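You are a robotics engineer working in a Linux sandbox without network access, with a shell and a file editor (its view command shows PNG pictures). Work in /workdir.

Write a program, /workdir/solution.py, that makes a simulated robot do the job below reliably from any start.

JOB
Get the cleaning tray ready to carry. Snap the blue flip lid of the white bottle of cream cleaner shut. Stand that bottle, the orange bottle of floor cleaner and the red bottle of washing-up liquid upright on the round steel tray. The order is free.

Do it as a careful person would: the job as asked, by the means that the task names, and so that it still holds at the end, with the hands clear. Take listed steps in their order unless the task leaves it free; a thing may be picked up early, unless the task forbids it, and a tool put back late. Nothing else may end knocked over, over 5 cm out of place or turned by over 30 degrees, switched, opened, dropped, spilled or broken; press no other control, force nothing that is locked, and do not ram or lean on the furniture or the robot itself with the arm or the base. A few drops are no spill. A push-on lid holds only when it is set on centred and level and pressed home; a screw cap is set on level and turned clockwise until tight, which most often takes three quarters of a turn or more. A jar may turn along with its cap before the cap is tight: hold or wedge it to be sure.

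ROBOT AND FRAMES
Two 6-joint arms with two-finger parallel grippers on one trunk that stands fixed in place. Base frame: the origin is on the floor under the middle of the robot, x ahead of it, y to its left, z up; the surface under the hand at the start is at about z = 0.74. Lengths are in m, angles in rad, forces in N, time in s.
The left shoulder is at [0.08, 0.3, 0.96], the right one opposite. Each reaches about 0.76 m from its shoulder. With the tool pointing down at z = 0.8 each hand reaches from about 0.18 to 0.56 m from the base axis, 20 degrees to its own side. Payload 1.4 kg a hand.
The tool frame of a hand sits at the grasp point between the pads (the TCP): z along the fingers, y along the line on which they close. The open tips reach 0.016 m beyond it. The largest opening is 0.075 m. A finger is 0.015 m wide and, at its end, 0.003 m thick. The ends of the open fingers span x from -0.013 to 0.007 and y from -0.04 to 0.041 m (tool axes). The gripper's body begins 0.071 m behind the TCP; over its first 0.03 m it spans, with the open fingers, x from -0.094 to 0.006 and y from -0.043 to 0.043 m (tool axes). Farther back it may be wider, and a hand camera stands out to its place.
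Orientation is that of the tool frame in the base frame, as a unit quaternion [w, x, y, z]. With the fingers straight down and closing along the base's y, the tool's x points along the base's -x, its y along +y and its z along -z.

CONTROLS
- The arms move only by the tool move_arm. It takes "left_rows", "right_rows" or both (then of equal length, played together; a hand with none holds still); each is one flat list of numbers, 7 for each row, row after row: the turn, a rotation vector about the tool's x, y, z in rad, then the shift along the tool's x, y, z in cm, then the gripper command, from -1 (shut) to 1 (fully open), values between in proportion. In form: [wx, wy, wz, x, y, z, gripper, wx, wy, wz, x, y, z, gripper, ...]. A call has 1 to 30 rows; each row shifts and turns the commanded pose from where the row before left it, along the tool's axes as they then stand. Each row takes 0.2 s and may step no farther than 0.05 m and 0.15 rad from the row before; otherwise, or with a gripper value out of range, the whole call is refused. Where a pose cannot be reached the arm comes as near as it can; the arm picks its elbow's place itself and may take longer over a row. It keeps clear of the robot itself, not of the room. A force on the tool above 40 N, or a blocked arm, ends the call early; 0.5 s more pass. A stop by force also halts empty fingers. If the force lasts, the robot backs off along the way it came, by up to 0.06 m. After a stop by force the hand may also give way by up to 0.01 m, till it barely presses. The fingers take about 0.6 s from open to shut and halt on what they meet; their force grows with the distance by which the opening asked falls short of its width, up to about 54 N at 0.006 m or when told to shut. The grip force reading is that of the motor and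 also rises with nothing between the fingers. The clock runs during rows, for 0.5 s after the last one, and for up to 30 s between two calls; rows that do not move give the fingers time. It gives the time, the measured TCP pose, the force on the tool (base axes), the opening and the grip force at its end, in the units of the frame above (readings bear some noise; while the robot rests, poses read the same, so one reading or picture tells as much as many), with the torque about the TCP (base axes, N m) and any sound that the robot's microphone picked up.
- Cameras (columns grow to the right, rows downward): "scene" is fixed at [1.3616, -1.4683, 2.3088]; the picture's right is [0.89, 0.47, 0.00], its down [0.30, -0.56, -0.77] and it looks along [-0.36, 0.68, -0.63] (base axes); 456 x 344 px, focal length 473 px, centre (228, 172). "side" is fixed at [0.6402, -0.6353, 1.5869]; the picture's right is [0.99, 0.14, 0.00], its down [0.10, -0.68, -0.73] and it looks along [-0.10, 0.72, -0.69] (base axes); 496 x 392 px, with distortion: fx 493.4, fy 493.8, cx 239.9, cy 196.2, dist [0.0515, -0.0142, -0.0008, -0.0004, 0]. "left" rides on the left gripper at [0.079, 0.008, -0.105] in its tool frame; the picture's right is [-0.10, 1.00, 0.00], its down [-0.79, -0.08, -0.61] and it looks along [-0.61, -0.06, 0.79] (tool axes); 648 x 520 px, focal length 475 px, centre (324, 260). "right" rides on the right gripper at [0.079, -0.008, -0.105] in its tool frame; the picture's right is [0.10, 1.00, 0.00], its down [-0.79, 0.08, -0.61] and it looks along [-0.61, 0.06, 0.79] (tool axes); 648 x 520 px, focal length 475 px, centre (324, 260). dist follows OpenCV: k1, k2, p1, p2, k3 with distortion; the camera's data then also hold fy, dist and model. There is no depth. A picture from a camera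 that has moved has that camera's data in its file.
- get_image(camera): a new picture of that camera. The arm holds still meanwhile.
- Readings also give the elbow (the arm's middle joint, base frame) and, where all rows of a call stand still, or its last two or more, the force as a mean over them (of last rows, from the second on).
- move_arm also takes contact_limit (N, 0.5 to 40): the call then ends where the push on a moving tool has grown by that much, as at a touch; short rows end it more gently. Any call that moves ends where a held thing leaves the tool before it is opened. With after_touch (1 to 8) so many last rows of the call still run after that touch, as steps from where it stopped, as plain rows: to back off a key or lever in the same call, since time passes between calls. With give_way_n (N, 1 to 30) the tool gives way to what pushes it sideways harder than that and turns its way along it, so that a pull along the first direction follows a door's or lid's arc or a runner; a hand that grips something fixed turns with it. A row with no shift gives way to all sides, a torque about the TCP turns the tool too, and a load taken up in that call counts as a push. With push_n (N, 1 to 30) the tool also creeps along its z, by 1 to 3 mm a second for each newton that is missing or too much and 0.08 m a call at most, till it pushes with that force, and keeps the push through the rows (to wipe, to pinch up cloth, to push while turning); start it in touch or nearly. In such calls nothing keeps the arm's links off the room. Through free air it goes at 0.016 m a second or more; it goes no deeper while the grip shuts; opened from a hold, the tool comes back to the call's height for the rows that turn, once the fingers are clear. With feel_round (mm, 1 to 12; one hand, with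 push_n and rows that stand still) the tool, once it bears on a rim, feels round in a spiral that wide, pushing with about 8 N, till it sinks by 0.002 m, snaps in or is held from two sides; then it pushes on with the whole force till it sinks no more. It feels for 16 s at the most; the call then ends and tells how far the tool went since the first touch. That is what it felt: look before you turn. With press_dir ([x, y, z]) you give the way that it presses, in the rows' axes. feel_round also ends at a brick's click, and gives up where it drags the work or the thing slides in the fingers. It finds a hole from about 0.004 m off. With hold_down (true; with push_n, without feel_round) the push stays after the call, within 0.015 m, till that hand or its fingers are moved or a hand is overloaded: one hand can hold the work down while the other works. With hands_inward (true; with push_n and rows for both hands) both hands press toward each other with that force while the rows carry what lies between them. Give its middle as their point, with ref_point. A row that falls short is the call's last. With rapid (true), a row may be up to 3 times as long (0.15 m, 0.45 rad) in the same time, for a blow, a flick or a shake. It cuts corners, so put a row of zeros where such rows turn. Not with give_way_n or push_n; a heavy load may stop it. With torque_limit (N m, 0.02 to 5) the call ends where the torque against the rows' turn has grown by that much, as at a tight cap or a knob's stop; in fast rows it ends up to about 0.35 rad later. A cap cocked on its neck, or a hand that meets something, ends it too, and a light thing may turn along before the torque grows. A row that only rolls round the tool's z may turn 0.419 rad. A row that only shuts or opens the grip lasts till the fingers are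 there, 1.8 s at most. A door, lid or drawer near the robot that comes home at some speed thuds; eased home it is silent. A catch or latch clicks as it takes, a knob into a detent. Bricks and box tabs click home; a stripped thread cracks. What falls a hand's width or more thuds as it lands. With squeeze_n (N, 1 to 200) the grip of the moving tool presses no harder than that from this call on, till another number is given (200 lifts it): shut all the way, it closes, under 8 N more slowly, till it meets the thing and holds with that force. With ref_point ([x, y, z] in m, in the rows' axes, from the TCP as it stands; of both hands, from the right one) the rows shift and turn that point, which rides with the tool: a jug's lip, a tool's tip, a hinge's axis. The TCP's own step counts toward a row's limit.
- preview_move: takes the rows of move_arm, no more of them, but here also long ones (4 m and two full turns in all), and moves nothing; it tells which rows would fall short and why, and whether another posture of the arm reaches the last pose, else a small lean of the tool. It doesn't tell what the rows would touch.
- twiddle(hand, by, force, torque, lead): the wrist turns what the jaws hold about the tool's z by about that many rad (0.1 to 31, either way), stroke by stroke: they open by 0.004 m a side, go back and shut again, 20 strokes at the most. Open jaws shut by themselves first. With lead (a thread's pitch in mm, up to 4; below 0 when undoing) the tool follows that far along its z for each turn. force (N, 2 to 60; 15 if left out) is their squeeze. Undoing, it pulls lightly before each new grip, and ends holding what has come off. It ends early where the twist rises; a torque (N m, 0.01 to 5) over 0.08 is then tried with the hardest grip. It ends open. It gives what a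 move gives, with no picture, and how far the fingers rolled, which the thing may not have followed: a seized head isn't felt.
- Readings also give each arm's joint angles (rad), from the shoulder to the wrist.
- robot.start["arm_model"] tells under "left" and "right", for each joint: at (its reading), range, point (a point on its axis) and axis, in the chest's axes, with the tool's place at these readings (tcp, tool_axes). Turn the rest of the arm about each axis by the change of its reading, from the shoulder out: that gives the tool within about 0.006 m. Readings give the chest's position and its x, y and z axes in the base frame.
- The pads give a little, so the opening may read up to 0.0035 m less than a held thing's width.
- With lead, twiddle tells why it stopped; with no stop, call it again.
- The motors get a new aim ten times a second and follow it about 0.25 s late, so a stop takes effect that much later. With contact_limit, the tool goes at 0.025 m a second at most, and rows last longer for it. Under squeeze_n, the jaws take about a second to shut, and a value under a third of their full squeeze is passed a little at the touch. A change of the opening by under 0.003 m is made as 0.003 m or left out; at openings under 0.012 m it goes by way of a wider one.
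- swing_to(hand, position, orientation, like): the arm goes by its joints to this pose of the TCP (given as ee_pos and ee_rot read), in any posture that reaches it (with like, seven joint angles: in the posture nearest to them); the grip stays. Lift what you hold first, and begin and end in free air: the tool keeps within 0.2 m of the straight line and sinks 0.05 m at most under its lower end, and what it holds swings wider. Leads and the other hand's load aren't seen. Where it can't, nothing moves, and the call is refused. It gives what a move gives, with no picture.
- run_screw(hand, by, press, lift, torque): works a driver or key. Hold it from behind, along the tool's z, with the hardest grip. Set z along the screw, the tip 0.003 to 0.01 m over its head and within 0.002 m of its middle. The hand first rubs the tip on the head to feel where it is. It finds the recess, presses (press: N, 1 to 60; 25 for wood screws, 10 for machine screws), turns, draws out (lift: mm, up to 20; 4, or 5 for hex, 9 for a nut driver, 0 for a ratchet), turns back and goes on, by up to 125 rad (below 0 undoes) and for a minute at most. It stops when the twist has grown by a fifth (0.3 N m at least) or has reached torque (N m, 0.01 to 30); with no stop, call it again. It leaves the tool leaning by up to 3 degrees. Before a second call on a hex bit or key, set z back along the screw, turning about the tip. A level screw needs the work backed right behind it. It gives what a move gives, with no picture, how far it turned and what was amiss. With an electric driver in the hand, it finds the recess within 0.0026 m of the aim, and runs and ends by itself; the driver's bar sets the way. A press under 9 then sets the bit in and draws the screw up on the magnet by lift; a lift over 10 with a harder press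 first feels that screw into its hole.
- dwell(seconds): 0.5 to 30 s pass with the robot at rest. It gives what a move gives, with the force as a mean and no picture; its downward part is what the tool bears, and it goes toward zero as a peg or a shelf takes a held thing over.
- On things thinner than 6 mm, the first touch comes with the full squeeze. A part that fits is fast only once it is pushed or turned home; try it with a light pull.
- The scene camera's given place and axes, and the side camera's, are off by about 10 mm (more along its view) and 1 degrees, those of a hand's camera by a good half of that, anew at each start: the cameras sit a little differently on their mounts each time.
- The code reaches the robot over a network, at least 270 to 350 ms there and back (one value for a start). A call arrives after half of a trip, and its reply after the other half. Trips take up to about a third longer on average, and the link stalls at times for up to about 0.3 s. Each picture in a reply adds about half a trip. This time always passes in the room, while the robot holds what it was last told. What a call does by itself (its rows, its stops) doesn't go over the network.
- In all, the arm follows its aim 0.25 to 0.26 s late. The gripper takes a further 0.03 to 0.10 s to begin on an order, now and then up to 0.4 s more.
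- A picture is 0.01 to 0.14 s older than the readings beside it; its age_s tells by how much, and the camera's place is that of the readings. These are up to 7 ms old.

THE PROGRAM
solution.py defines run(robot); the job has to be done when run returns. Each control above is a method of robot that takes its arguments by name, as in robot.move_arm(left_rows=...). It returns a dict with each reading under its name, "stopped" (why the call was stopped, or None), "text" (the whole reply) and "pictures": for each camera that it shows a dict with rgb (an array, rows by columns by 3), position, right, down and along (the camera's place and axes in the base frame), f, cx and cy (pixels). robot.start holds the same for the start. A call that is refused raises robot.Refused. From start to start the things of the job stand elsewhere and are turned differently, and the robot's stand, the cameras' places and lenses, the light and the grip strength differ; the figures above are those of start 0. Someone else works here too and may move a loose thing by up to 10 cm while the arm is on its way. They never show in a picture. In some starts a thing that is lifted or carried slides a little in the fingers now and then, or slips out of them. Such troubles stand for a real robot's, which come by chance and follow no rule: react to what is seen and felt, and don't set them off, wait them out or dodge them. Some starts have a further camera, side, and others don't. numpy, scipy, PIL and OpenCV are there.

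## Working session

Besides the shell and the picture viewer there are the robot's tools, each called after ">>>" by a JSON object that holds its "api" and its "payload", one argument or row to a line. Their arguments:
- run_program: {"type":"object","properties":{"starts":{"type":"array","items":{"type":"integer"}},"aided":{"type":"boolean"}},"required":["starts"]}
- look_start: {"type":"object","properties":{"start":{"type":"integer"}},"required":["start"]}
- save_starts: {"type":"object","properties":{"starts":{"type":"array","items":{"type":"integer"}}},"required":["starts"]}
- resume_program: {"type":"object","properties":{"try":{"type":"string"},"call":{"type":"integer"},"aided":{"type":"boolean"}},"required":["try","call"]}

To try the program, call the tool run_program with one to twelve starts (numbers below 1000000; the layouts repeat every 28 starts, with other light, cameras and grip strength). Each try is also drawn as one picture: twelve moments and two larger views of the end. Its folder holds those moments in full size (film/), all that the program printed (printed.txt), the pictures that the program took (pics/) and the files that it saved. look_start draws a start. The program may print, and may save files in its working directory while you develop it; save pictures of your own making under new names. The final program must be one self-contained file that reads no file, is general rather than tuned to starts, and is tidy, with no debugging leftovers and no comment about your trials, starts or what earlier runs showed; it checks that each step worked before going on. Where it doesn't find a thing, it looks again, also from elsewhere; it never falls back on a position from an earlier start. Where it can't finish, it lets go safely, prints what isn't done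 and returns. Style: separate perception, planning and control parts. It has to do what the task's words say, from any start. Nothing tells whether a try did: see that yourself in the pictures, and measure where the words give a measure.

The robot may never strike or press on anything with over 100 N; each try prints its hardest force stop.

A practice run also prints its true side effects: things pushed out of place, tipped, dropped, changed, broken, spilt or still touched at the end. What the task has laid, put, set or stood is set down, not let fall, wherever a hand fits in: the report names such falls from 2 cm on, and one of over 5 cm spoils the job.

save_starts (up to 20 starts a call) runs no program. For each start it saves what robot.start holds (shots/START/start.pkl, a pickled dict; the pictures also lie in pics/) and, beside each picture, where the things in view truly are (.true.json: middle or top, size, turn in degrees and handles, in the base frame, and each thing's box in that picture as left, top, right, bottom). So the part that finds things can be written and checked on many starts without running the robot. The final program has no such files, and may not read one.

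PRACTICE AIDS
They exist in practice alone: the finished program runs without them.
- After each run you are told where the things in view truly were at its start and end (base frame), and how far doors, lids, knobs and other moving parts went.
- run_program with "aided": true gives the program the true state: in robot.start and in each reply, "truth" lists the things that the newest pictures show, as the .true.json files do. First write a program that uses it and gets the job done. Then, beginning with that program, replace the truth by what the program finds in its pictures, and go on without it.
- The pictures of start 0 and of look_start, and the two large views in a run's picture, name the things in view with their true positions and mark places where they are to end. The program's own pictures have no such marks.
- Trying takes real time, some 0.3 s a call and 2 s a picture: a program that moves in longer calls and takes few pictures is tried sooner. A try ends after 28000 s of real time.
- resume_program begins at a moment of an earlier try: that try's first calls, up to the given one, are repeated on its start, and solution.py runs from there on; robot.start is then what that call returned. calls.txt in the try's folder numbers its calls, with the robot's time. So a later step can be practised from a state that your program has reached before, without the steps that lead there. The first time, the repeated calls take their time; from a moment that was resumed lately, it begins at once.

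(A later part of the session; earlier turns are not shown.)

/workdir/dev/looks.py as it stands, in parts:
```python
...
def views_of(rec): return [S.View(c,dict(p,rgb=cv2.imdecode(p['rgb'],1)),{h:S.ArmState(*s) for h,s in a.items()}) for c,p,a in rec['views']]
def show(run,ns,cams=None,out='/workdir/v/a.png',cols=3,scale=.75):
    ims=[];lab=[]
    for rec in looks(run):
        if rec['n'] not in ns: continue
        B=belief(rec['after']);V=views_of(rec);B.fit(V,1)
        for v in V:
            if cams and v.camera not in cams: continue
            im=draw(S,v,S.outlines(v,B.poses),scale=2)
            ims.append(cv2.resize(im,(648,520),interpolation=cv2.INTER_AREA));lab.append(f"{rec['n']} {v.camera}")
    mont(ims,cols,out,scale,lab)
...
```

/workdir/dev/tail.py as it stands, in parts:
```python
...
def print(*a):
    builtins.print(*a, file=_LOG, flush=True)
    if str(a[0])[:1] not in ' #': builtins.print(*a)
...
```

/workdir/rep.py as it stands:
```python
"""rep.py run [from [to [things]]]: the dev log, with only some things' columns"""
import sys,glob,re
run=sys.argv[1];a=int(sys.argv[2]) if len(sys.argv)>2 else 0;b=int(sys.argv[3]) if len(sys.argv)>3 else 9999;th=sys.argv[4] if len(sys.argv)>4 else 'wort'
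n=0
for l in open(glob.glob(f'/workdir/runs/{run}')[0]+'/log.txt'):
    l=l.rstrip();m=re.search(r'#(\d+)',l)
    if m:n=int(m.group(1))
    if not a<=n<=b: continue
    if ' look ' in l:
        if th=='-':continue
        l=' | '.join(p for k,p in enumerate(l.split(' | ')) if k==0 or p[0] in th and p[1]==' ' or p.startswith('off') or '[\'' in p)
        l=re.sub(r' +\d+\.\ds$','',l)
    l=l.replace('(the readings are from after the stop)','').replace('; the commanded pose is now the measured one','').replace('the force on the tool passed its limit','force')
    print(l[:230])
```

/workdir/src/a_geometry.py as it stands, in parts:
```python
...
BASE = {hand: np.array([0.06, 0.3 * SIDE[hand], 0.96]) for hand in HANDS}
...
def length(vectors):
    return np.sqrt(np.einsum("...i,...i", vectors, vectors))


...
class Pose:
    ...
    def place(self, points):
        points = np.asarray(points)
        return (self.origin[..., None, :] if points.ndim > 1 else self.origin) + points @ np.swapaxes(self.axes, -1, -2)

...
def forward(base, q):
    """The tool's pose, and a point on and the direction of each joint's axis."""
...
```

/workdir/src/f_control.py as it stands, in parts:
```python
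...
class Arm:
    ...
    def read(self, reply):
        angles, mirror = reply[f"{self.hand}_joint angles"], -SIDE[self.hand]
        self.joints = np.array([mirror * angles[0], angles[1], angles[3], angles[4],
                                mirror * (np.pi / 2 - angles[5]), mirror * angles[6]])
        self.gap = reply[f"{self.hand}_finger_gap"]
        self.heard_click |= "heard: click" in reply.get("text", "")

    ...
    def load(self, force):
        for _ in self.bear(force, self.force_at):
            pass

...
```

```bash
cd /workdir && cat src/c_*.py; python rep.py 028_start14 0 400 - | head -70
```

```text
# ======================================================================================
# Perception: pictures and outlines
# ======================================================================================

PAINTS = ("white", "orange", "red", "blue", "dark", "steel")
DIRECTIONS = 8
CHANCE = 0.2   # the evidence that an outline point finds at a wrong place
MOUNT_SPREAD = np.r_[[0.005] * 3, [0.009] * 3]


def paint_likeness(rgb):
    """For colours in 0..1, how well each fits each paint (last axis, in the order of PAINTS)."""
    hsv = cv2.cvtColor(np.ascontiguousarray(rgb, np.float32), cv2.COLOR_RGB2HSV)
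    hue, saturation, value = wrap(hsv[..., 0] - 90, 360) + 90, hsv[..., 1], hsv[..., 2]
    lit = ramp(value, 0.05, 0.15)
    return np.stack([ramp(saturation, 0.5, 0.3) * ramp(value, 0.15, 0.3),
                     ramp(hue, 8, 15) * ramp(hue, 55, 45) * ramp(saturation, 0.3, 0.55) * lit,
                     ramp(hue, -25, -15) * ramp(hue, 20, 12) * ramp(saturation, 0.3, 0.55) * lit,
                     ramp(hue, 185, 200) * ramp(hue, 270, 250) * ramp(saturation, 0.15, 0.35) * ramp(value, 0.02, 0.08),
                     ramp(value, 0.8, 0.55) * ramp(saturation, 0.6, 0.4),
                     np.ones_like(value)], -1).astype(np.float32)


@dataclass(frozen=True)
class ArmState:
    joints: np.ndarray
    gap: float


class View:
    """A picture with the place and the axes (right, down, along) of its camera."""

    def __init__(self, camera, picture, arms):
        self.camera, self.arms = camera, arms
        self.focal, self.centre = float(picture["f"]), np.array([picture["cx"], picture["cy"]], float) - 0.5
        rgb = np.asarray(picture["rgb"])[..., :3].astype(np.float32) / 255
        self.size = np.array(rgb.shape[1::-1])
        self.filled = np.ones(rgb.shape[:2], np.uint8)
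        if picture.get("dist") is not None:
            rgb = self._straighten(rgb, picture)
        self.rgb = cv2.GaussianBlur(rgb, (0, 0), 0.6)
        axes = np.array([picture["right"], picture["down"], picture["along"]], float).T
        self.told_position, self.told_axes = np.array(picture["position"], float), Rotation.from_matrix(axes).as_matrix()
        self.position, self.axes = self.told_position, self.told_axes
        self.usable = self.filled
        self.slack = np.zeros(7)   # this picture's own shift and turn of the hand, and swelling of outlines
        self.reduced = {}

    def _straighten(self, rgb, picture):
        ideal = np.array([[self.focal, 0, self.centre[0]], [0, self.focal, self.centre[1]], [0, 0, 1]])
        real = ideal.copy()
        real[1, 1] = picture.get("fy", self.focal)
        maps = cv2.initUndistortRectifyMap(real, np.array(picture["dist"], float), None, ideal,
                                           tuple(int(n) for n in self.size), cv2.CV_32FC1)
        self.filled = cv2.remap(self.filled, *maps, cv2.INTER_NEAREST)
        return cv2.remap(rgb, *maps, cv2.INTER_CUBIC, borderMode=cv2.BORDER_REPLICATE).clip(0, 1)

    def depth(self, points):
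        return (points - self.position) @ self.axes[:, 2]

    def project(self, points):
        local = (points - self.position) @ self.axes
        return self.centre + self.focal * local[..., :2] / np.maximum(local[..., 2:], 0.01)

    def may_show(self, point, radius):
        local = (point - self.position) @ self.axes
        half = np.maximum(self.centre, self.size - self.centre) / self.focal
        return local[2] > 0 and bool(np.all(np.abs(local[:2]) - half * local[2] < radius * np.hypot(1, half)))

    def shows(self, pixels):
        column, row = np.moveaxis(np.rint(np.clip(pixels, 0, self.size - 1)).astype(int), -1, 0)
        inside = (column > 2) & (row > 2) & (column < self.size[0] - 3) & (row < self.size[1] - 3)
        return inside & (self.usable[row, column] > 0)

    def sample(self, pixels):
        return cv2.remap(self.rgb, pixels.astype(np.float32), None, cv2.INTER_LINEAR, borderMode=cv2.BORDER_REPLICATE)

    def shrink_for(self, depth, grain):
        """The factor that makes a pixel about as large as the grain (m) at that depth."""
        return min((1, 2, 3, 4, 6, 8), key=lambda k: abs(np.log(k * max(depth, 0.1) / (grain * self.focal))))

    def layers(self, shrink):
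        """Edge strength for each direction and likeness to each paint, in a smaller picture."""
        if shrink not in self.reduced:
            rgb = cv2.resize(self.rgb, None, fx=1 / shrink, fy=1 / shrink, interpolation=cv2.INTER_AREA)
            dx, dy = (cv2.Sobel(rgb, cv2.CV_32F, *order, scale=1 / 8) for order in ((1, 0), (0, 1)))
            angles = np.arange(DIRECTIONS) * np.pi / DIRECTIONS
            slope = np.stack([length(dx * np.cos(a) + dy * np.sin(a)) for a in angles], -1).astype(np.float32)
            steepest = slope.max(-1, keepdims=True)
            noise = 0.006 + 0.02 * rgb.mean(-1, keepdims=True)
            edges = (slope / (steepest + 1e-6)) ** 8 * steepest ** 2 / (steepest ** 2 + noise ** 2)
            self.reduced[shrink] = edges, paint_likeness(rgb)
        return self.reduced[shrink]

    def evidence(self, pixels, normals, paints, shrink):
        """For outline points, 0..1: is there an edge of that direction with that paint inside it?"""
        edges, likeness = self.layers(shrink)
        limit = np.array(edges.shape[1::-1]) - 1

        def cell(offset):
            index = np.rint(np.clip((pixels + 0.5) / shrink - 0.5 + offset * normals, 0, limit)).astype(np.intp)
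            return index[..., 1], index[..., 0]

        direction = np.rint(azimuth_of(normals) * DIRECTIONS / np.pi).astype(np.intp) % DIRECTIONS
        return edges[(*cell(0), direction)] * likeness[(*cell(-1.6), paints)]


@dataclass
class Outline:
    """Points on the visible outline of a thing, with the outward normals in the picture."""
    points: np.ndarray
    pixels: np.ndarray
    normals: np.ndarray
    paints: np.ndarray
    on_lid: np.ndarray

    def __len__(self):
        return len(self.points)

    def __getitem__(self, chosen):
        return Outline(*(column[chosen] for column in vars(self).values()))

    @staticmethod
    def join(outlines):
        return Outline(*map(np.concatenate, zip(*(vars(outline).values() for outline in outlines))))


class Polygon:
    """The picture of a convex piece."""

    def __init__(self, view, points):
        pixels = view.project(points)
        order = cv2.convexHull(pixels.astype(np.float32), returnPoints=False)[:, 0]
        self.points, self.corners = points[order], pixels[order]
        sides = np.roll(self.corners, -1, 0) - self.corners
        self.lengths = length(sides) + 1e-9
        self.normals = sides[:, ::-1] * [1, -1] / self.lengths[:, None]

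    def distance(self, pixels):
        return (pixels @ self.normals.T - dot(self.corners, self.normals)).max(1)

    def outline(self, view, spacing, paint, on_lid=False):
        ends = np.cumsum(self.lengths)
        count = int(np.clip(ends[-1] / spacing, 4, 400))
        along = (np.arange(count) + 0.5) * ends[-1] / count
        side = np.searchsorted(ends, along)
        share = ((ends[side] - along) / self.lengths[side])[:, None]
        points = share * self.points[side] + (1 - share) * np.roll(self.points, -1, 0)[side]
        return Outline(points, view.project(points), self.normals[side],
                       np.full(count, PAINTS.index(paint)), np.full(count, on_lid))


BODY_PIECES = {name: loft(bottle.body) for name, bottle in BOTTLES.items()}
CAP_PIECES = {name: loft(bottle.cap) for name, bottle in BOTTLES.items()}
MIDDLE = {name: UP * (0.12 if name in BOTTLES else 0.02) for name in THINGS}


def clear_of(polygons, pixels, margin):
    clear = np.ones(len(pixels), bool)
    for polygon in polygons:
        clear &= polygon.distance(pixels) > margin
    return clear


def figure(view, name, pose, spacing):
    """The polygons that a thing covers, and its outline with a point about every so many metres."""
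    step = max(2.0, spacing * view.focal / max(view.depth(pose.place(MIDDLE[name])), 0.25))
    if name == "tray":
        return [], Outline.join([Polygon(view, pose.place(circle)).outline(view, 1.5 * step, "steel")
                                 for circle in TRAY_RINGS])
    bottle = BOTTLES[name]
    lid = lid_pieces(pose.lid) if name == "white" else []
    body, cap, lid = ([Polygon(view, pose.place(piece)) for piece in pieces]
                      for pieces in (BODY_PIECES[name], CAP_PIECES[name], lid))
    top = cap + lid
    lower = Outline.join([polygon.outline(view, step, bottle.paint) for polygon in body])
    upper = Outline.join([polygon.outline(view, step / 2, bottle.cap_paint, polygon in lid) for polygon in top])
    lower = lower[clear_of(body, lower.pixels + 0.1 * lower.normals, 0) & clear_of(top, lower.pixels, 1)]
    alike = top + body if bottle.cap_paint == bottle.paint else top
    upper = upper[clear_of(alike, upper.pixels + 0.1 * upper.normals, 0)]
    return body + top, Outline.join([lower, upper])


def behind_tray_wall(view, tray, points):
    rim = tray.origin[2] + TRAY_HEIGHT
    share = (rim - points[:, 2]) / np.maximum(view.position[2] - points[:, 2], 1e-3)
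    crossing = points + share[:, None] * (view.position - points)
    inside, crosses_inside = (length((p - tray.origin)[:, :2]) < TRAY_RADIUS for p in (points, crossing))
    return (points[:, 2] < rim - 0.002) & (inside != crosses_inside)


def outlines(view, poses, spacing=0.006):
    """The outline of each thing in the picture, less what the other things or the robot hide."""
    figures = {name: figure(view, name, pose, spacing) for name, pose in poses.items()
               if view.may_show(pose.place(MIDDLE[name]), 0.16)}
    found = {}
    for name, (_, outline) in figures.items():
        outline = outline[view.shows(outline.pixels) & (view.depth(outline.points) > 0.05)]
        away = length(((outline.points if name == "tray" else poses[name].origin) - view.position)[..., :2])
        seen = np.ones(len(outline), bool)
        if "tray" in poses:
            seen &= ~behind_tray_wall(view, poses["tray"], outline.points)
        for other, (polygons, _) in figures.items():
            if other != name:
                in_front = away < length((poses[other].origin - view.position)[:2])
                seen &= in_front | clear_of(polygons, outline.pixels, 2.5)
        if seen.sum() >= 8:
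            found[name] = outline[seen]
    return found


def find_edges(view, outline, reach):
    """For each outline point, how far out the picture's edge lies (px) and how clear it is (0..1)."""
    step = max(0.5, reach / 8)
    depth = int(np.ceil(2.0 / step))
    offsets = np.arange(-int(reach / step) - depth, int(reach / step) + depth + 1) * step
    line = outline.pixels[:, None] + offsets[:, None] * outline.normals[:, None]
    tangents = outline.normals[:, None, ::-1] * [-1, 1]
    before, middle, after = (view.sample(line + shift * tangents) for shift in (-1.2, 0, 1.2))
    colour = (before + middle + after) / 3
    slope, skew = length(np.gradient(colour, step, axis=1)), length(after - before) / 2.4
    likeness = np.take_along_axis(paint_likeness(colour), outline.paints[:, None, None], 2)[..., 0]
    noise = 0.006 + 0.02 * colour.mean(-1)
    clear = slope ** 2 / (slope ** 2 + noise ** 2 + 4 * skew ** 2) * np.roll(likeness, depth, 1)
    clear *= (slope >= np.roll(slope, 1, 1)) & (slope > np.roll(slope, -1, 1)) & (np.abs(offsets) <= reach)
    contrast = 1 + np.roll(likeness, depth, 1) - np.roll(likeness, -depth, 1)
    best = np.argmax(clear * contrast * np.sqrt(slope) * np.exp(-(offsets / reach) ** 2), 1).clip(1, len(offsets) - 2)
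    rows = np.arange(len(best))
    low, peak, high = (slope[rows, best + k] for k in (-1, 0, 1))
    fraction = np.clip((high - low) / np.maximum(2 * (2 * peak - low - high), 1e-9), -0.5, 0.5)
    return offsets[best] + fraction * step, clear[rows, best]


def best_shift(view, outline, span, grain=0.003):
    """The shift within the span (px) that lays an outline best on the picture.
    Gives the offsets along its normals, how sure that is (0..1), and the shift's step (px)."""
    depth = np.median(view.depth(outline.points))
    shrink = max(view.shrink_for(depth, grain), view.shrink_for(view.focal, span / 20))
    steps = shrink * np.arange(-np.ceil(span / shrink), np.ceil(span / shrink) + 1)
    shifts = np.stack(np.meshgrid(steps, steps), -1).reshape(-1, 2)
    sparse = outline[::len(outline) // 200 + 1]
    pixels = sparse.pixels + shifts[:, None]
    evidence = view.evidence(pixels, sparse.normals, sparse.paints, shrink)
    score = ((evidence - CHANCE) * view.shows(pixels)).mean(1) - 0.04 * (length(shifts) / span) ** 2
    return outline.normals @ shifts[score.argmax()], ramp(score.max(), 0.05, 0.25), shrink


def scan_table(views, name, guesses, low, high, tolerance):
    """Slides each guessed pose over a patch of the table. Gives the best pose and its score."""
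    step, tile = 0.006, 25
    xs, ys = (np.arange(low[k], high[k] + step, step) for k in (0, 1))
    places = np.stack([*np.meshgrid(xs, ys, indexing="ij"), np.zeros((len(xs), len(ys)))], -1)
    scores = np.zeros((len(views), len(guesses), len(xs), len(ys)), np.float32)
    for (v, view), i, j in itertools.product(enumerate(views), range(0, len(xs), tile), range(0, len(ys), tile)):
        patch = places[i:i + tile, j:j + tile]
        centre = patch.mean((0, 1))
        middle = centre + guesses[0].place(MIDDLE[name])
        if not view.may_show(middle, 0.15):
            continue
        shrink = view.shrink_for(view.depth(middle), step)
        if name in BOTTLES and not paint_near(view, middle, BOTTLES[name].hallmark, shrink):
            continue
        for g, guess in enumerate(guesses):
            outline = figure(view, name, replace(guess, origin=guess.origin + centre), 0.013)[1]
            pixels = view.project(outline.points + (patch - centre)[:, :, None])
            evidence = view.evidence(pixels, outline.normals, outline.paints, shrink)
            scores[v, g, i:i + tile, j:j + tile] = ((evidence - CHANCE) * view.shows(pixels)).mean(-1)
    reach = int(round(tolerance / step))
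    disc = cv2.getStructuringElement(cv2.MORPH_ELLIPSE, (2 * reach + 1,) * 2)
    total = np.array([[cv2.dilate(layer, disc) for layer in layers] for layers in scores]).sum(0)
    total += 0.1 * scores.sum(0)
    g, i, j = np.unravel_index(total.argmax(), total.shape)
    return replace(guesses[g], origin=guesses[g].origin + places[i, j]), total[g, i, j]


def paint_near(view, point, paint, shrink):
    likeness = view.layers(shrink)[1][..., PAINTS.index(paint)]
    radius = 0.22 * view.focal / max(view.depth(point), 0.1)
    (left, top), (right, bottom) = ((view.project(point) + [[-radius], [radius]]) / shrink).clip(0, 1e4).astype(int)
    return np.count_nonzero(likeness[top:bottom, left:right] > 0.5) > 5


def finger_outlines(view, gap):
    """The outline of the front part of each finger, for a view whose camera is given in the tool frame."""
    pieces = finger_pieces(gap)
    for finger in (pieces[:2], pieces[2:]):
        polygons = [Polygon(view, piece) for piece in finger]
        outline = Outline.join([polygon.outline(view, 4, "dark") for polygon in polygons])
        yield outline[view.shows(outline.pixels) & (outline.points[:, 2] > -0.025)
                      & clear_of(polygons, outline.pixels + outline.normals, 0)]


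def find_mount(views):
    """How far a hand's camera sits off its told mount (shift and turn, tool axes), from its open fingers."""
    view = copy.copy(views[0])
    view.rgb = np.max([other.rgb for other in views], 0)   # the dark fingers stay, all else turns bright
    view.reduced = {}
    state = view.arms[view.camera]
    told = forward(BASE[view.camera], state.joints)[0].inverse() @ Pose(view.told_position, view.told_axes)

    def aim(error):
        view.position, view.axes = told.origin + error[:3], turn(error[3:]) @ told.axes
        return view

    def misfit(error):
        moved = dot(aim(error).project(outline.points) - outline.pixels, outline.normals)
        return np.r_[0.3 * weights * np.arcsinh(moved - offsets), error / MOUNT_SPREAD]

    error = np.zeros(6)
    for reach in (60, 25, 8, 5, 3):
        fingers = list(finger_outlines(aim(error), state.gap))
        outline = Outline.join(fingers)
        if reach > 10:
            offsets, weights = np.concatenate([best_shift(view, finger, reach, 0.0005)[0] for finger in fingers]), 0.5
        else:
            offsets, weights = find_edges(view, outline, reach)
        error = least_squares(misfit, error, x_scale=MOUNT_SPREAD).x
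    return error if np.mean(weights * (np.abs(offsets) < 1.5)) > 0.4 else None
#10 t=12 survey
#47 t=68 shut_lid
   plan_press ['left', -0.51, 0.85, 0.0] 0s
   #123 !! ['heard: click']
#123 t=146 load 24->0 gap 0.0 off [ -4.905   4.285 -12.225] F [1.4, -1.6, 22.2]
#138 t=160 withdraw
   plan_deliveries ['orange', np.False_, 0.01] 13s
#148 t=169 transfer orange left pick [ 0.326  0.122  0.98  -0.432  0.318] place [ 0.704  0.249  0.984 -0.136  0.318] worry 0.00 0.00
#172 t=205 load 0->10 gap 0.038 off [ 0.589 -0.178  1.237] F [-0.8, 0.9, -0.3]
#183 t=213 put
#231 t=260 load 10->0 gap 0.038 off [ 1.25  -1.457  5.041] F [-3.4, -0.4, -6.7]
#238 t=268 withdraw
   plan_deliveries ['red', np.False_, 0.02] 3s
#249 t=278 transfer red left pick [0.174 0.508 0.946 1.05  0.479] place [0.704 0.345 0.949 0.079 0.479] worry 0.00 0.00
   #266 refused it found no way there; nothing moved
   #267 refused it found no way there; nothing moved
   #269 refused it found no way there; nothing moved
Trouble: the left arm refused a move: it found no way there; nothing moved.
#276 t=304 withdraw
   plan_deliveries ['red', np.False_, 0.02] 2s
#285 t=314 transfer red left pick [0.175 0.507 0.946 1.048 0.48 ] place [0.705 0.345 0.949 0.076 0.48 ] worry 0.00 0.00
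   #296 refused it found no way there; nothing moved
   #298 refused it found no way there; nothing moved
   #299 refused it found no way there; nothing moved
Trouble: the left arm refused a move: it found no way there; nothing moved.
#306 t=336 withdraw
   plan_deliveries ['red', np.False_, 0.02] 2s
#315 t=345 transfer red left pick [0.175 0.507 0.946 1.049 0.479] place [0.705 0.345 0.949 0.076 0.479] worry 0.00 0.00
   #326 refused it found no way there; nothing moved
   #328 refused it found no way there; nothing moved
   #330 refused it found no way there; nothing moved
Trouble: the left arm refused a move: it found no way there; nothing moved.
#337 t=367 withdraw
   plan_deliveries ['red', np.False_, 0.02] 2s
#346 t=377 transfer red left pick [0.175 0.507 0.946 1.048 0.479] place [0.705 0.345 0.949 0.076 0.479] worry 0.00 0.00
   #357 refused it found no way there; nothing moved
   #359 refused it found no way there; nothing moved
   #360 refused it found no way there; nothing moved
Trouble: the left arm refused a move: it found no way there; nothing moved.
#367 t=399 withdraw
   plan_deliveries ['red', np.False_, 0.02] 2s
#376 t=409 transfer red left pick [0.175 0.507 0.946 1.048 0.479] place [0.705 0.345 0.949 0.076 0.479] worry 0.00 0.00
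   #387 refused it found no way there; nothing moved
   #388 refused it found no way there; nothing moved
   #390 refused it found no way there; nothing moved
Trouble: the left arm refused a move: it found no way there; nothing moved.
#397 t=430 withdraw
```

```bash
cd /workdir && cat > dev/t26.py <<'EOF'
import sys,pickle,glob,numpy as np
sys.path.insert(0,'/workdir')
np.set_printoptions(precision=3,suppress=True,linewidth=200)
exec(open('/workdir/src/a_geometry.py').read()); exec(open('/workdir/src/b_shapes.py').read())
run,a,b=sys.argv[1],int(sys.argv[2]),int(sys.argv[3])
S=pickle.load(open(f'/workdir/runs/{run}/swings.pkl','rb'))
for s in S:
    if a<=s['n']<=b:
        t=forward(BASE[s['hand']],s['cmd'])[0]
        print(s['n'],s['hand'][0],'cmd',s['cmd'],'q',s['q'],'st',t.stance,'F',s['F'],'f',round(float(length(s['force'])),1),s['stop'] or '')
EOF
python dev/t26.py 028_start14 255 272; python rep.py 028_start15 0 400 - | head -30; cat runs/028_start14/calls.txt | sed -n 262,270p | cut -c1-400
```

```text
258 l cmd [ 0.417 -0.481  1.959  1.113 -0.039  0.081] q [ 0.412 -0.48   1.953  1.117 -0.032  0.077] st [0.266 0.388 1.049 0.328 1.019] F [2.8, -0.2, 3.7] f 0.0 
259 l cmd [ 0.617 -0.789  2.172  0.992  0.068 -0.038] q [ 0.607 -0.792  2.168  0.997  0.07  -0.037] st [0.215 0.422 1.047 0.691 0.802] F [0.7, -1.1, 3.8] f 0.0 
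260 l cmd [ 0.818 -1.044  2.344  0.869  0.205 -0.098] q [ 0.805 -1.038  2.335  0.876  0.216 -0.096] st [0.164 0.454 1.046 1.043 0.584] F [-0.1, 0.4, 4.4] f 0.0 
268 l cmd [ 0.874 -1.083  2.417  0.819  0.148 -0.06 ] q [ 0.86  -1.08   2.41   0.829  0.164 -0.072] st [0.163 0.457 1.031 1.03  0.576] F [2.0, -0.7, 2.8] f 0.0 
269 l cmd [ 0.931 -1.124  2.495  0.763  0.091 -0.023] q [ 0.86  -1.08   2.41   0.829  0.164 -0.072] st [0.162 0.46  1.016 1.02  0.561] F [2.0, -0.7, 2.8] f 0.0 
269 l cmd [ 0.931 -1.124  2.495  0.763  0.091 -0.023] q [ 0.86  -1.08   2.41   0.829  0.164 -0.072] st [0.162 0.46  1.016 1.02  0.561] F [2.0, -0.7, 2.8] f 0.0 
269 l cmd [ 1.044 -1.205  2.651  0.649 -0.022  0.05 ] q [ 0.86  -1.08   2.41   0.829  0.164 -0.072] st [0.159 0.468 0.986 1.    0.524] F [2.0, -0.7, 2.8] f 0.0 
270 l cmd [ 0.83  -1.067  2.334  0.903  0.191 -0.092] q [ 0.836 -1.075  2.344  0.897  0.183 -0.086] st [0.159 0.449 1.047 1.039 0.587] F [-2.8, 1.7, -4.4] f 0.0 
271 l cmd [ 0.795 -1.056  2.262  0.966  0.22  -0.111] q [ 0.798 -1.059  2.271  0.956  0.213 -0.105] st [0.156 0.442 1.063 1.039 0.585] F [-2.0, 1.0, -4.4] f 0.0 
#10 t=11 survey
#47 t=65 shut_lid
   plan_press ['right', 1.42, 0.53, 0.32] 0s
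   #119 !! ['heard: click']
#119 t=139 load 18->0 gap 0.0 off [ 0.715 -5.288 -8.839] F [-0.8, 0.6, 15.4]
#132 t=150 withdraw
   plan_deliveries ['orange', np.False_, 0.01] 9s
#142 t=159 transfer orange left pick [ 0.51   0.185  0.981 -0.282  0.127] place [ 0.771  0.162  0.984 -0.094  0.127] worry 0.00 0.01
#167 t=194 load 0->10 gap 0.0378 off [1.517 0.615 0.961] F [-2.9, 0.5, -0.5]
#178 t=202 put
#218 t=240 load 10->0 gap 0.038 off [ 0.485 -0.253  5.209] F [2.2, -0.8, -9.2]
#225 t=248 withdraw
   plan_deliveries ['white', np.False_, 0.0] 2s
#237 t=258 transfer white left pick [ 0.492 -0.162  0.942 -0.62   0.341] place [ 0.692  0.169  0.946 -0.383  0.341] worry 0.00 0.00
#262 t=288 load 0->6 gap 0.0392 off [-0.539 -0.173 -0.537] F [-1.8, 2.7, 0.1]
#272 t=295 put
#313 t=334 load 6->0 gap 0.0392 off [ 1.071 -0.513  4.601] F [1.2, 0.6, -2.5]
#319 t=341 withdraw
   plan_deliveries ['red', np.False_, 0.02] 0s
#330 t=350 transfer red left pick [0.351 0.29  0.945 0.007 0.405] place [ 0.719  0.079  0.949 -0.34   0.405] worry 0.01 0.00
   #342 refused it found no way there; nothing moved
   #344 refused it found no way there; nothing moved
   #345 refused it found no way there; nothing moved
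Trouble: the left arm refused a move: it found no way there; nothing moved.
#352 t=370 withdraw
   plan_deliveries ['red', np.False_, 0.02] 0s
#361 t=379 transfer red left pick [0.351 0.29  0.945 0.001 0.406] place [ 0.718  0.079  0.949 -0.34   0.406] worry 0.02 0.00
   #367 refused it found no way there; nothing moved
   #369 refused it found no way there; nothing moved
   #371 refused it found no way there; nothing moved
262 296.0 s get_image
263 296.6 s get_image
264 297.1 s get_image
265 297.7 s get_image
266 300.2 s swing_to
267 301.7 s swing_to
268 302.9 s swing_to
269 304.2 s dwell
270 304.6 s get_image
```

```bash
cd /workdir && python dev/t26.py 028_start15 335 372; cat > dev/t27.py <<'EOF'
import sys,pickle,glob,numpy as np
np.set_printoptions(precision=3,suppress=True,linewidth=200)
import matplotlib; matplotlib.use('Agg'); import matplotlib.pyplot as plt
ok=[];bad=[]
for f in sorted(glob.glob('/workdir/runs/*/swings.pkl')):
    S=pickle.load(open(f,'rb'))
    log=open(f.replace('swings.pkl','log.txt')).read()
    for s in S:
        (bad if np.abs(s['q']-s['q0']).max()<1e-3 and np.abs(s['cmd']-s['q']).max()>0.07 else ok).append(np.r_[s['cmd']])
ok=np.array(ok);bad=np.array(bad);print(len(ok),len(bad))
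fig,ax=plt.subplots(1,3,figsize=(16,6))
for a,(i,j) in zip(ax,[(1,2),(2,3),(1,3)]):
    a.plot(ok[:,i],ok[:,j],'.',ms=2);a.plot(bad[:,i],bad[:,j],'rx');a.set_xlabel(i);a.set_ylabel(j);a.grid()
plt.tight_layout();plt.savefig('/workdir/v/a.png',dpi=80)
EOF
python dev/t27.py; grep -rn "refus" dev/*.py | head -20; ls dev
```

```text
340 l cmd [-0.157 -0.499  2.142  0.859  0.118 -0.083] q [-0.164 -0.49   2.129  0.866  0.115 -0.079] st [ 0.31   0.277  1.016 -0.02   0.922] F [3.1, -1.7, 4.1] f 0.0 
341 l cmd [-0.135 -0.659  2.369  0.74   0.169 -0.13 ] q [-0.14  -0.648  2.354  0.749  0.166 -0.127] st [0.289 0.291 0.982 0.073 0.862] F [2.1, -2.8, 2.7] f 0.0 
343 l cmd [-0.128 -0.744  2.474  0.694  0.2   -0.152] q [-0.131 -0.737  2.463  0.703  0.197 -0.15 ] st [0.278 0.299 0.966 0.117 0.832] F [2.3, -0.9, 2.6] f 0.0 
345 l cmd [-0.124 -0.788  2.529  0.671  0.216 -0.163] q [-0.131 -0.737  2.463  0.703  0.197 -0.15 ] st [0.273 0.302 0.958 0.141 0.816] F [2.3, -0.9, 2.6] f 0.0 
345 l cmd [-0.117 -0.839  2.594  0.639  0.234 -0.177] q [-0.131 -0.737  2.463  0.703  0.197 -0.15 ] st [0.267 0.307 0.947 0.171 0.795] F [2.3, -0.9, 2.6] f 0.0 
345 l cmd [-0.117 -0.839  2.594  0.639  0.234 -0.177] q [-0.131 -0.737  2.463  0.703  0.197 -0.15 ] st [0.267 0.307 0.947 0.171 0.795] F [2.3, -0.9, 2.6] f 0.0 
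346 l cmd [-0.15  -0.769  2.402  0.791  0.211 -0.167] q [-0.147 -0.771  2.414  0.784  0.207 -0.166] st [0.27  0.296 0.986 0.115 0.828] F [-1.0, 1.0, -3.8] f 0.0 
347 l cmd [-0.168 -0.782  2.343  0.867  0.223 -0.179] q [-0.161 -0.78   2.353  0.86   0.213 -0.176] st [0.263 0.295 1.001 0.113 0.831] F [0.1, 1.0, -3.0] f 0.0 
353 l cmd [-0.163 -0.547  2.117  0.908  0.155 -0.114] q [-0.164 -0.553  2.128  0.897  0.162 -0.119] st [0.301 0.281 1.03  0.022 0.893] F [-2.4, 1.8, -3.5] f 0.0 
354 l cmd [-0.177 -0.366  1.889  1.011  0.09  -0.04 ] q [-0.176 -0.374  1.899  1.005  0.096 -0.047] st [ 0.326  0.266  1.056 -0.093  0.958] F [-2.7, 1.1, -3.9] f 0.0 
355 l cmd [-0.186 -0.189  1.661  1.115  0.023  0.033] q [-0.18  -0.199  1.674  1.107  0.024  0.028] st [ 0.353  0.25   1.076 -0.202  1.016] F [-3.2, 1.6, -3.6] f 0.0 
356 l cmd [-0.197 -0.015  1.381  1.46   0.002  0.061] q [-0.194 -0.019  1.386  1.459  0.009  0.052] st [ 0.332  0.249  1.091 -0.255  1.256] F [-3.9, 1.9, -5.3] f 0.0 
362 r cmd [ 0.522 -0.056  1.416  1.419  0.014  0.014] q [ 0.525 -0.045  1.415  1.426  0.004  0.019] st [ 0.298 -0.16   1.093  0.514  1.208] F [1.1, -0.2, 0.7] f 0.0 
364 l cmd [-0.161 -0.208  1.719  1.126 -0.045  0.154] q [-0.166 -0.204  1.714  1.127 -0.039  0.147] st [ 0.341  0.254  1.061 -0.318  1.066] F [3.7, -2.3, 3.9] f 0.0 
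365 l cmd [-0.147 -0.345  1.928  1.02  -0.013  0.102] q [-0.15  -0.335  1.918  1.025 -0.018  0.105] st [ 0.32   0.264  1.037 -0.241  1.033] F [2.3, 1.4, 1.6] f 0.0 
366 l cmd [-0.131 -0.479  2.137  0.918  0.01   0.06 ] q [-0.134 -0.473  2.126  0.927  0.005  0.063] st [ 0.298  0.273  1.006 -0.177  1.007] F [2.0, -1.9, 3.9] f 0.0 
368 l cmd [-0.117 -0.616  2.308  0.854  0.035  0.024] q [-0.117 -0.609  2.297  0.862  0.028  0.03 ] st [ 0.275  0.282  0.982 -0.117  0.976] F [3.2, -3.6, 2.9] f 0.0 
370 l cmd [-0.108 -0.684  2.394  0.822  0.047  0.007] q [-0.115 -0.684  2.389  0.827  0.045  0.007] st [ 0.265  0.286  0.968 -0.087  0.961] F [0.8, -1.5, 2.4] f 0.0 
371 l cmd [-0.1   -0.758  2.491  0.782  0.066 -0.016] q [-0.115 -0.684  2.389  0.827  0.045  0.007] st [ 0.255  0.291  0.951 -0.049  0.942] F [0.8, -1.5, 2.4] f 0.0 
371 l cmd [-0.1   -0.758  2.491  0.782  0.066 -0.016] q [-0.115 -0.684  2.389  0.827  0.045  0.007] st [ 0.255  0.291  0.951 -0.049  0.942] F [0.8, -1.5, 2.4] f 0.0 
371 l cmd [-0.1   -0.758  2.491  0.782  0.066 -0.016] q [-0.115 -0.684  2.389  0.827  0.045  0.007] st [ 0.255  0.291  0.951 -0.049  0.942] F [0.8, -1.5, 2.4] f 0.0 
372 l cmd [-0.124 -0.716  2.329  0.911  0.053 -0.001] q [-0.122 -0.712  2.339  0.904  0.049  0.002] st [ 0.257  0.284  0.987 -0.093  0.953] F [-0.9, 2.8, -5.0] f 0.0 
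dev/p5.py:34:        except robot.Refused as e: print('refused',e)
dev/tail.py:18:            except s.Refused as e: print(f'   #{s.n} refused', e); raise
blk.py
camfit.py
cams.pkl
ctl.py
ctl2.py
data.py
fr.py
kin.py
kin2.py
lay.py
looks.py
mock.py
off.py
p1.py
p10.py
p11.py
p2.py
p3.py
p4.py
p5.py
p6.py
p7.py
p8.py
p9.py
par.sh
shapefit.py
t1.py
t10.py
t11.py
t12.py
t13.py
t14.py
t15.py
t16.py
t17.py
t18.py
t19.py
t2.py
t20.py
t21.py
t22.py
t23.py
t24.py
t25.py
t26.py
t27.py
t3.py
t4.py
t5.py
t6.py
t7.py
t8.py
t9.py
tail.py
x1.pyTraceback (most recent call last):
  File "/workdir/dev/t27.py", line 3, in <module>
    import matplotlib; matplotlib.use('Agg'); import matplotlib.pyplot as plt
    ^^^^^^^^^^^^^^^^^
ModuleNotFoundError: No module named 'matplotlib'
```

```bash
cd /workdir && cat > dev/t27.py <<'EOF'
import sys,pickle,glob,re,numpy as np
np.set_printoptions(precision=3,suppress=True,linewidth=200)
exec(open('/workdir/src/a_geometry.py').read()); exec(open('/workdir/src/b_shapes.py').read())
rows=[]
for f in sorted(glob.glob('/workdir/runs/*/swings.pkl')):
    S=pickle.load(open(f,'rb'))
    log=open(f.replace('swings.pkl','log.txt')).read()
    for s in S:
        bad=np.abs(s['q']-s['q0']).max()<1e-3 and np.abs(s['cmd']-s['q']).max()>0.04
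        tool,pts,d=forward(BASE[s['hand']],s['cmd'])
        cam=tool.place([0.079,0,-0.105]); 
        u=pts[2]-pts[1]; t=np.clip((cam-pts[1])@u/(u@u),0,1)
        rows.append((length(cam-pts[1]),length(cam-pts[1]-t*u),length((cam-pts[0])[:2]),cam[2]-0.96,bad,f.split('/')[-2],s['cmd']))
rows.sort(key=lambda r:r[0])
seen=set()
for r in rows[:200]:
    k=(round(r[0],3),r[4])
    if k in seen: continue
    seen.add(k);print(np.array(r[:4]),'BAD' if r[4] else '   ',r[5],r[6])
print('other bad')
for r in rows[200:]:
    if r[4]: print(np.array(r[:4]),r[5],r[6])
EOF
python dev/t27.py | head -90
```

```text
[0.043 0.043 0.044 0.036]     028_start14 [ 0.847 -1.19   2.527  0.825  0.148 -0.064]
[0.046 0.046 0.065 0.01 ]     028_start14 [ 1.044 -1.205  2.651  0.649 -0.022  0.05 ]
[0.046 0.046 0.038 0.042] BAD 028_start14 [ 0.817 -1.136  2.49   0.878  0.046 -0.001]
[0.05  0.05  0.049 0.04 ] BAD 028_start14 [ 0.885 -1.133  2.505  0.817 -0.048  0.079]
[0.05  0.05  0.049 0.04 ]     028_start14 [ 0.885 -1.133  2.505  0.817 -0.048  0.079]
[0.055 0.055 0.044 0.05 ] BAD 028_start14 [ 0.842 -1.129  2.46   0.869  0.221 -0.126]
[0.055 0.055 0.044 0.05 ]     028_start14 [ 0.842 -1.129  2.46   0.869  0.221 -0.126]
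[0.056 0.056 0.055 0.044] BAD 028_start14 [ 0.901 -1.067  2.483  0.823 -0.124  0.142]
[0.056 0.056 0.055 0.044]     028_start14 [ 0.901 -1.067  2.483  0.823 -0.124  0.142]
[0.057 0.057 0.042 0.053] BAD 028_start14 [ 0.767 -1.074  2.443  0.893  0.034  0.01 ]
[0.058 0.058 0.07  0.03 ] BAD 028_start15 [-0.1   -0.758  2.491  0.782  0.066 -0.016]
[0.058 0.058 0.07  0.03 ]     028_start15 [-0.1   -0.758  2.491  0.782  0.066 -0.016]
[0.059 0.055 0.028 0.058] BAD 028_start14 [ 0.843 -1.081  2.414  0.979  0.013  0.018]
[0.059 0.055 0.028 0.058]     028_start14 [ 0.843 -1.081  2.414  0.979  0.013  0.018]
[0.06  0.06  0.059 0.045] BAD 028_start14 [ 0.931 -1.124  2.495  0.763  0.091 -0.023]
[0.06  0.06  0.059 0.045]     028_start14 [ 0.931 -1.124  2.495  0.763  0.091 -0.023]
[0.062 0.062 0.081 0.006] BAD 028_start15 [-0.117 -0.839  2.594  0.639  0.234 -0.177]
[0.062 0.062 0.081 0.006]     028_start15 [-0.117 -0.839  2.594  0.639  0.234 -0.177]
[0.065 0.064 0.044 0.06 ] BAD 028_start14 [ 0.798 -1.078  2.416  0.891 -0.021  0.054]
[0.065 0.065 0.045 0.06 ]     028_start14 [ 0.745 -1.064  2.413  0.888  0.073 -0.013]
[0.066 0.065 0.046 0.06 ] BAD 028_start14 [ 0.743 -1.061  2.412  0.888  0.076 -0.016]
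[0.066 0.065 0.046 0.06 ]     028_start14 [ 0.743 -1.061  2.412  0.888  0.076 -0.016]
[0.067 0.067 0.047 0.061]     028_start14 [ 0.723 -1.008  2.401  0.901  0.022  0.019]
[0.067 0.063 0.031 0.066] BAD 028_start14 [ 0.786 -1.029  2.377  0.995  0.006  0.03 ]
[0.069 0.069 0.086 0.02 ] BAD 028_start15 [-0.124 -0.788  2.529  0.671  0.216 -0.163]
[0.071 0.071 0.084 0.031] BAD 028_start15 [-0.13  -0.761  2.482  0.713  0.071 -0.011]
[0.072 0.072 0.084 0.032] BAD 028_start15 [-0.131 -0.759  2.479  0.713  0.075 -0.014]
[0.072 0.072 0.057 0.062]     028_start14 [ 0.874 -1.083  2.417  0.819  0.148 -0.06 ]
[0.073 0.071 0.043 0.069]     028_start14 [ 0.718 -1.013  2.366  0.94   0.133 -0.071]
[0.074 0.073 0.052 0.067]     028_start14 [ 0.805 -0.99   2.378  0.907 -0.109  0.137]
[0.077 0.076 0.048 0.072]     028_start14 [ 0.693 -1.001  2.358  0.919  0.038  0.01 ]
[0.078 0.076 0.048 0.072]     028_start14 [ 0.691 -0.998  2.355  0.922  0.04   0.006]
[0.08  0.077 0.041 0.077]     028_start14 [ 0.716 -1.021  2.335  0.958  0.     0.034]
[0.081 0.077 0.038 0.079]     028_start14 [ 0.721 -1.013  2.323  0.983  0.014  0.016]
[0.082 0.082 0.084 0.05 ]     028_start15 [-0.15  -0.769  2.402  0.791  0.211 -0.167]
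[0.083 0.083 0.092 0.041]     028_start15 [-0.128 -0.714  2.428  0.726  0.06   0.002]
[0.085 0.084 0.048 0.08 ]     028_start14 [ 0.83  -1.067  2.334  0.903  0.191 -0.092]
[0.086 0.085 0.056 0.078]     028_start14 [ 0.818 -1.044  2.344  0.869  0.205 -0.098]
[0.087 0.085 0.06  0.077]     028_start14 [ 0.639 -0.883  2.319  0.921 -0.005  0.037]
[0.088 0.085 0.052 0.082]     028_start14 [ 0.647 -0.941  2.309  0.943  0.001  0.03 ]
[0.089 0.089 0.084 0.062]     028_start15 [-0.142 -0.734  2.352  0.825  0.062  0.002]
[0.09  0.084 0.045 0.087]     028_start14 [ 0.596 -0.903  2.28   1.007  0.049 -0.024]
[0.091 0.079 0.026 0.091]     028_start14 [ 0.745 -0.972  2.265  1.086 -0.021  0.05 ]
[0.092 0.085 0.039 0.09 ]     028_start14 [ 0.703 -0.993  2.277  1.     0.015  0.017]
[0.093 0.087 0.039 0.091]     028_start14 [ 0.7   -0.987  2.269  1.002  0.025  0.006]
[0.094 0.088 0.065 0.082]     028_start15 [-0.128 -0.731  2.272  0.984  0.054 -0.004]
[0.095 0.093 0.076 0.076]     028_start15 [-0.156 -0.753  2.298  0.898  0.075 -0.011]
[0.097 0.096 0.092 0.064]     028_start15 [-0.117 -0.616  2.308  0.854  0.035  0.024]
[0.098 0.093 0.041 0.095]     028_start14 [ 0.795 -1.056  2.262  0.966  0.22  -0.111]
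[0.102 0.093 0.038 0.1  ]     028_start14 [ 0.835 -0.972  2.224  1.056 -0.134  0.162]
[0.103 0.09  0.028 0.103]     028_start14 [ 0.699 -0.993  2.212  1.085  0.139 -0.089]
[0.106 0.094 0.032 0.105]     028_start14 [ 0.69  -0.981  2.204  1.065  0.029  0.009]
[0.107 0.107 0.108 0.06 ]     028_start15 [-0.137 -0.614  2.318  0.76   0.042  0.022]
[0.111 0.095 0.033 0.111]     028_start14 [ 0.55  -0.916  2.174  1.104  0.044 -0.006]
[0.118 0.11  0.068 0.108]     028_start14 [ 0.617 -0.789  2.172  0.992  0.068 -0.038]
[0.121 0.108 0.063 0.113]     028_start14 [ 0.542 -0.73   2.138  1.075 -0.068  0.121]
[0.129 0.108 0.049 0.125]     028_start14 [ 0.538 -0.768  2.091  1.152 -0.084  0.135]
[0.134 0.129 0.117 0.093]     028_start15 [-0.131 -0.479  2.137  0.918  0.01   0.06 ]
[0.137 0.125 0.1   0.112]     028_start15 [-0.201 -0.524  2.083  1.026  0.078 -0.041]
[0.138 0.12  0.084 0.122]     028_start14 [ 0.409 -0.575  2.061  1.116 -0.101  0.175]
[0.139 0.129 0.106 0.108]     028_start15 [-0.117 -0.531  2.096  0.982 -0.026  0.107]
[0.14  0.136 0.125 0.092]     028_start15 [-0.157 -0.499  2.142  0.859  0.118 -0.083]
[0.142 0.12  0.082 0.128]     028_start14 [ 0.296 -0.565  2.035  1.138 -0.073  0.135]
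[0.143 0.143 0.151 0.057]     028_start14 [-0.576 -0.883  2.495  0.292 -0.065  0.069]
[0.144 0.144 0.164 0.008]     028_start13 [ 0.603 -0.602  2.537  0.236 -0.067  0.09 ]
[0.145 0.137 0.1   0.121]     028_start14 [ 0.558 -0.644  2.074  0.979 -0.154  0.203]
[0.147 0.143 0.132 0.094]     028_start15 [-0.147 -0.465  2.117  0.854  0.009  0.06 ]
[0.148 0.144 0.133 0.095]     028_start15 [-0.147 -0.464  2.112  0.857  0.008  0.062]
[0.149 0.137 0.114 0.116]     028_start15 [-0.133 -0.489  2.043  0.994  0.074 -0.03 ]
[ 0.15   0.15   0.169 -0.018]     028_start14 [-0.739 -0.773  2.768 -0.078  0.251 -0.045]
[0.153 0.14  0.114 0.121]     028_start15 [-0.186 -0.485  2.02   1.011  0.095 -0.059]
[0.156 0.156 0.168 0.05 ]     027_start2 [ 0.026 -0.504  2.303  0.55  -0.305  0.346]
[0.158 0.141 0.098 0.138]     028_start14 [ 0.263 -0.59   1.985  1.053  0.129 -0.122]
[0.159 0.142 0.11  0.13 ]     028_start14 [ 0.447 -0.499  1.987  1.061 -0.11   0.18 ]
[0.16  0.137 0.103 0.137]     028_start14 [ 0.417 -0.481  1.959  1.113 -0.039  0.081]
[0.161 0.149 0.119 0.127]     028_start25 [ 0.129 -0.518  2.005  0.971 -0.023  0.055]
[0.162 0.128 0.069 0.154]     028_start14 [ 0.441 -0.606  1.929  1.215 -0.028  0.064]
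[0.163 0.14  0.097 0.143]     028_start14 [ 0.371 -0.548  1.951  1.127 -0.136  0.213]
[0.164 0.164 0.149 0.101]     028_start14 [-0.348 -0.64   2.182  0.625 -0.042  0.065]
[0.166 0.145 0.104 0.144]     028_start14 [ 0.298 -0.525  1.94   1.078  0.033 -0.013]
[0.167 0.143 0.099 0.147]     028_start14 [ 0.368 -0.535  1.932  1.104 -0.024  0.061]
[0.168 0.16  0.142 0.115]     028_start25 [-0.07  -0.459  2.026  0.869  0.016  0.013]
[ 0.17   0.17   0.188 -0.024]     028_start13 [ 0.629 -0.572  2.691 -0.101 -0.123  0.118]
[0.171 0.153 0.121 0.139]     028_start25 [ 0.367 -0.474  1.937  1.041 -0.072  0.134]
[0.175 0.157 0.141 0.126]     028_start15 [-0.147 -0.345  1.928  1.02  -0.013  0.102]
[0.176 0.176 0.185 0.06 ]     027_start11 [-0.081 -0.536  2.297  0.423  0.363 -0.259]
[0.177 0.173 0.163 0.104]     028_start25 [-0.273 -0.416  2.047  0.765  0.061 -0.03 ]
[0.178 0.154 0.124 0.144]     028_start14 [ 0.287 -0.417  1.889  1.08  -0.022  0.057]
[0.18  0.165 0.151 0.123]     028_start25 [ 0.262 -0.347  1.936  0.952 -0.007  0.01 ]
[0.181 0.139 0.166 0.106]     028_start16 [ 0.001  0.062  1.831  1.239  0.003 -0.003]Exception ignored on flushing sys.stdout:
BrokenPipeError: [Errno 32] Broken pipe
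```

```bash
cd /workdir && python rep.py 028_start19 0 330 o | grep -v "load" | cut -c1-170 | head -70
```

```text
#10 t=11 survey
  #47 look sdlr | o s0.77/356 2,1,0 y2
#47 t=67 shut_lid
   plan_press ['left', -1.53, 0.26, 0.3] 0s
  #57 look sdlr | o s0.76/313 3,1,-0 y1 | off [1 2 3]
  #65 look sdlr | o s0.75/335 4,1,-0 y1 | off [ 0 -2 -1]
  #74 look sdlr | o s0.75/312 3,1,-0 y1 | off [ 0 -1 -1]
  #81 look sdl | o s0.71/237 4,1,-0 y1 | off [ 1 -2  5]
  #88 look sdl | o s0.71/237 4,1,-1 y1 | off [0 0 2]
  #98 look sdl | o s0.71/237 4,1,-1 y1 | off [ 2  1 -2]
  #107 look sdl | o s0.71/237 4,1,-1 y1 | off [-1  0  2]
  #116 look sdl | o s0.71/237 4,1,-1 y1 | off [0 2 0]
  #122 look sdl | o s0.71/237 4,1,-0 y1 | off [0 0 1]
   #131 !! ['heard: click']
  #144 look sdl | o s0.71/237 4,1,-0 y1 | off [-2 -2  2]
#144 t=156 withdraw
  #155 look sdlr | o s0.72/420 4,1,-0 y1
   plan_deliveries ['white', np.False_, 0.56] 6s
#155 t=167 transfer white left pick [ 0.496 -0.14   0.943 -0.871  0.   ] place [ 0.756  0.008  0.945 -0.391  0.   ] worry 0.00 0.02
  #168 look sdlr | o s0.71/237 4,1,-1 y1 | off [ 2 -2  0]
  #174 look sdl | o s0.72/237 5,0,-0 y1 | off [-3  2  4]
  #179 look l | o s0.00/0 6,0,-0 y1 | off [0 0 1]
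  #190 look sdlr | o s0.71/237 6,0,-0 y1 | off [ -1   1 -14]
#190 t=207 put
  #196 look sdlr | o s0.71/237 6,0,-0 y1 | off [ 0  1 -1]
  #204 look sdlr | o s0.71/237 6,1,-0 y1 | off [0 1 4]
  #212 look sdlr | o s0.72/237 7,1,-0 y1 | off [ 0 -1  5]
  #219 look sdlr | o s0.79/180 7,1,0 y1 | off [ 0 -1 -1]
  #227 look sdlr | o s0.79/178 7,1,0 y1 | off [0 0 2]
#236 t=249 withdraw
  #250 look sdlr | o s0.68/322 8,1,0 y1
   plan_deliveries ['red', np.False_, 0.09] 2s
#250 t=260 transfer red left pick [ 0.672  0.298  0.945 -0.912  0.253] place [ 0.688 -0.024  0.948 -0.049  0.253] worry 0.03 0.01
  #260 look sdlr | o s0.78/360 7,1,-0 y1
  #268 look sdlr | o s0.78/331 7,1,-0 y1 | off [0 0 1]
  #274 look sdl | o s0.75/237 7,1,-0 y1 | off [ 0 -1  0]
  #281 look l | o s0.00/0 7,1,-0 y1 | off [ 0  1 -1]
  #291 look sdlr | o s0.82/330 7,1,-0 y1 | off [ 1 -1  0]
#291 t=300 put
  #297 look sdlr | o s0.82/330 7,1,-0 y1 | off [ 0 -4  3]
  #305 look sdlr | o s0.78/252 7,1,-0 y1 | off [ 1 -3  1]
  #313 look sdlr | o s0.78/180 7,1,-0 y1 | off [-1 -3 11]
  #321 look sdlr | o s0.76/330 7,1,-0 y1 | off [-1  6 -5]
  #328 look sdlr | o s0.75/313 7,1,-0 y1 | off [2 0 5]
```

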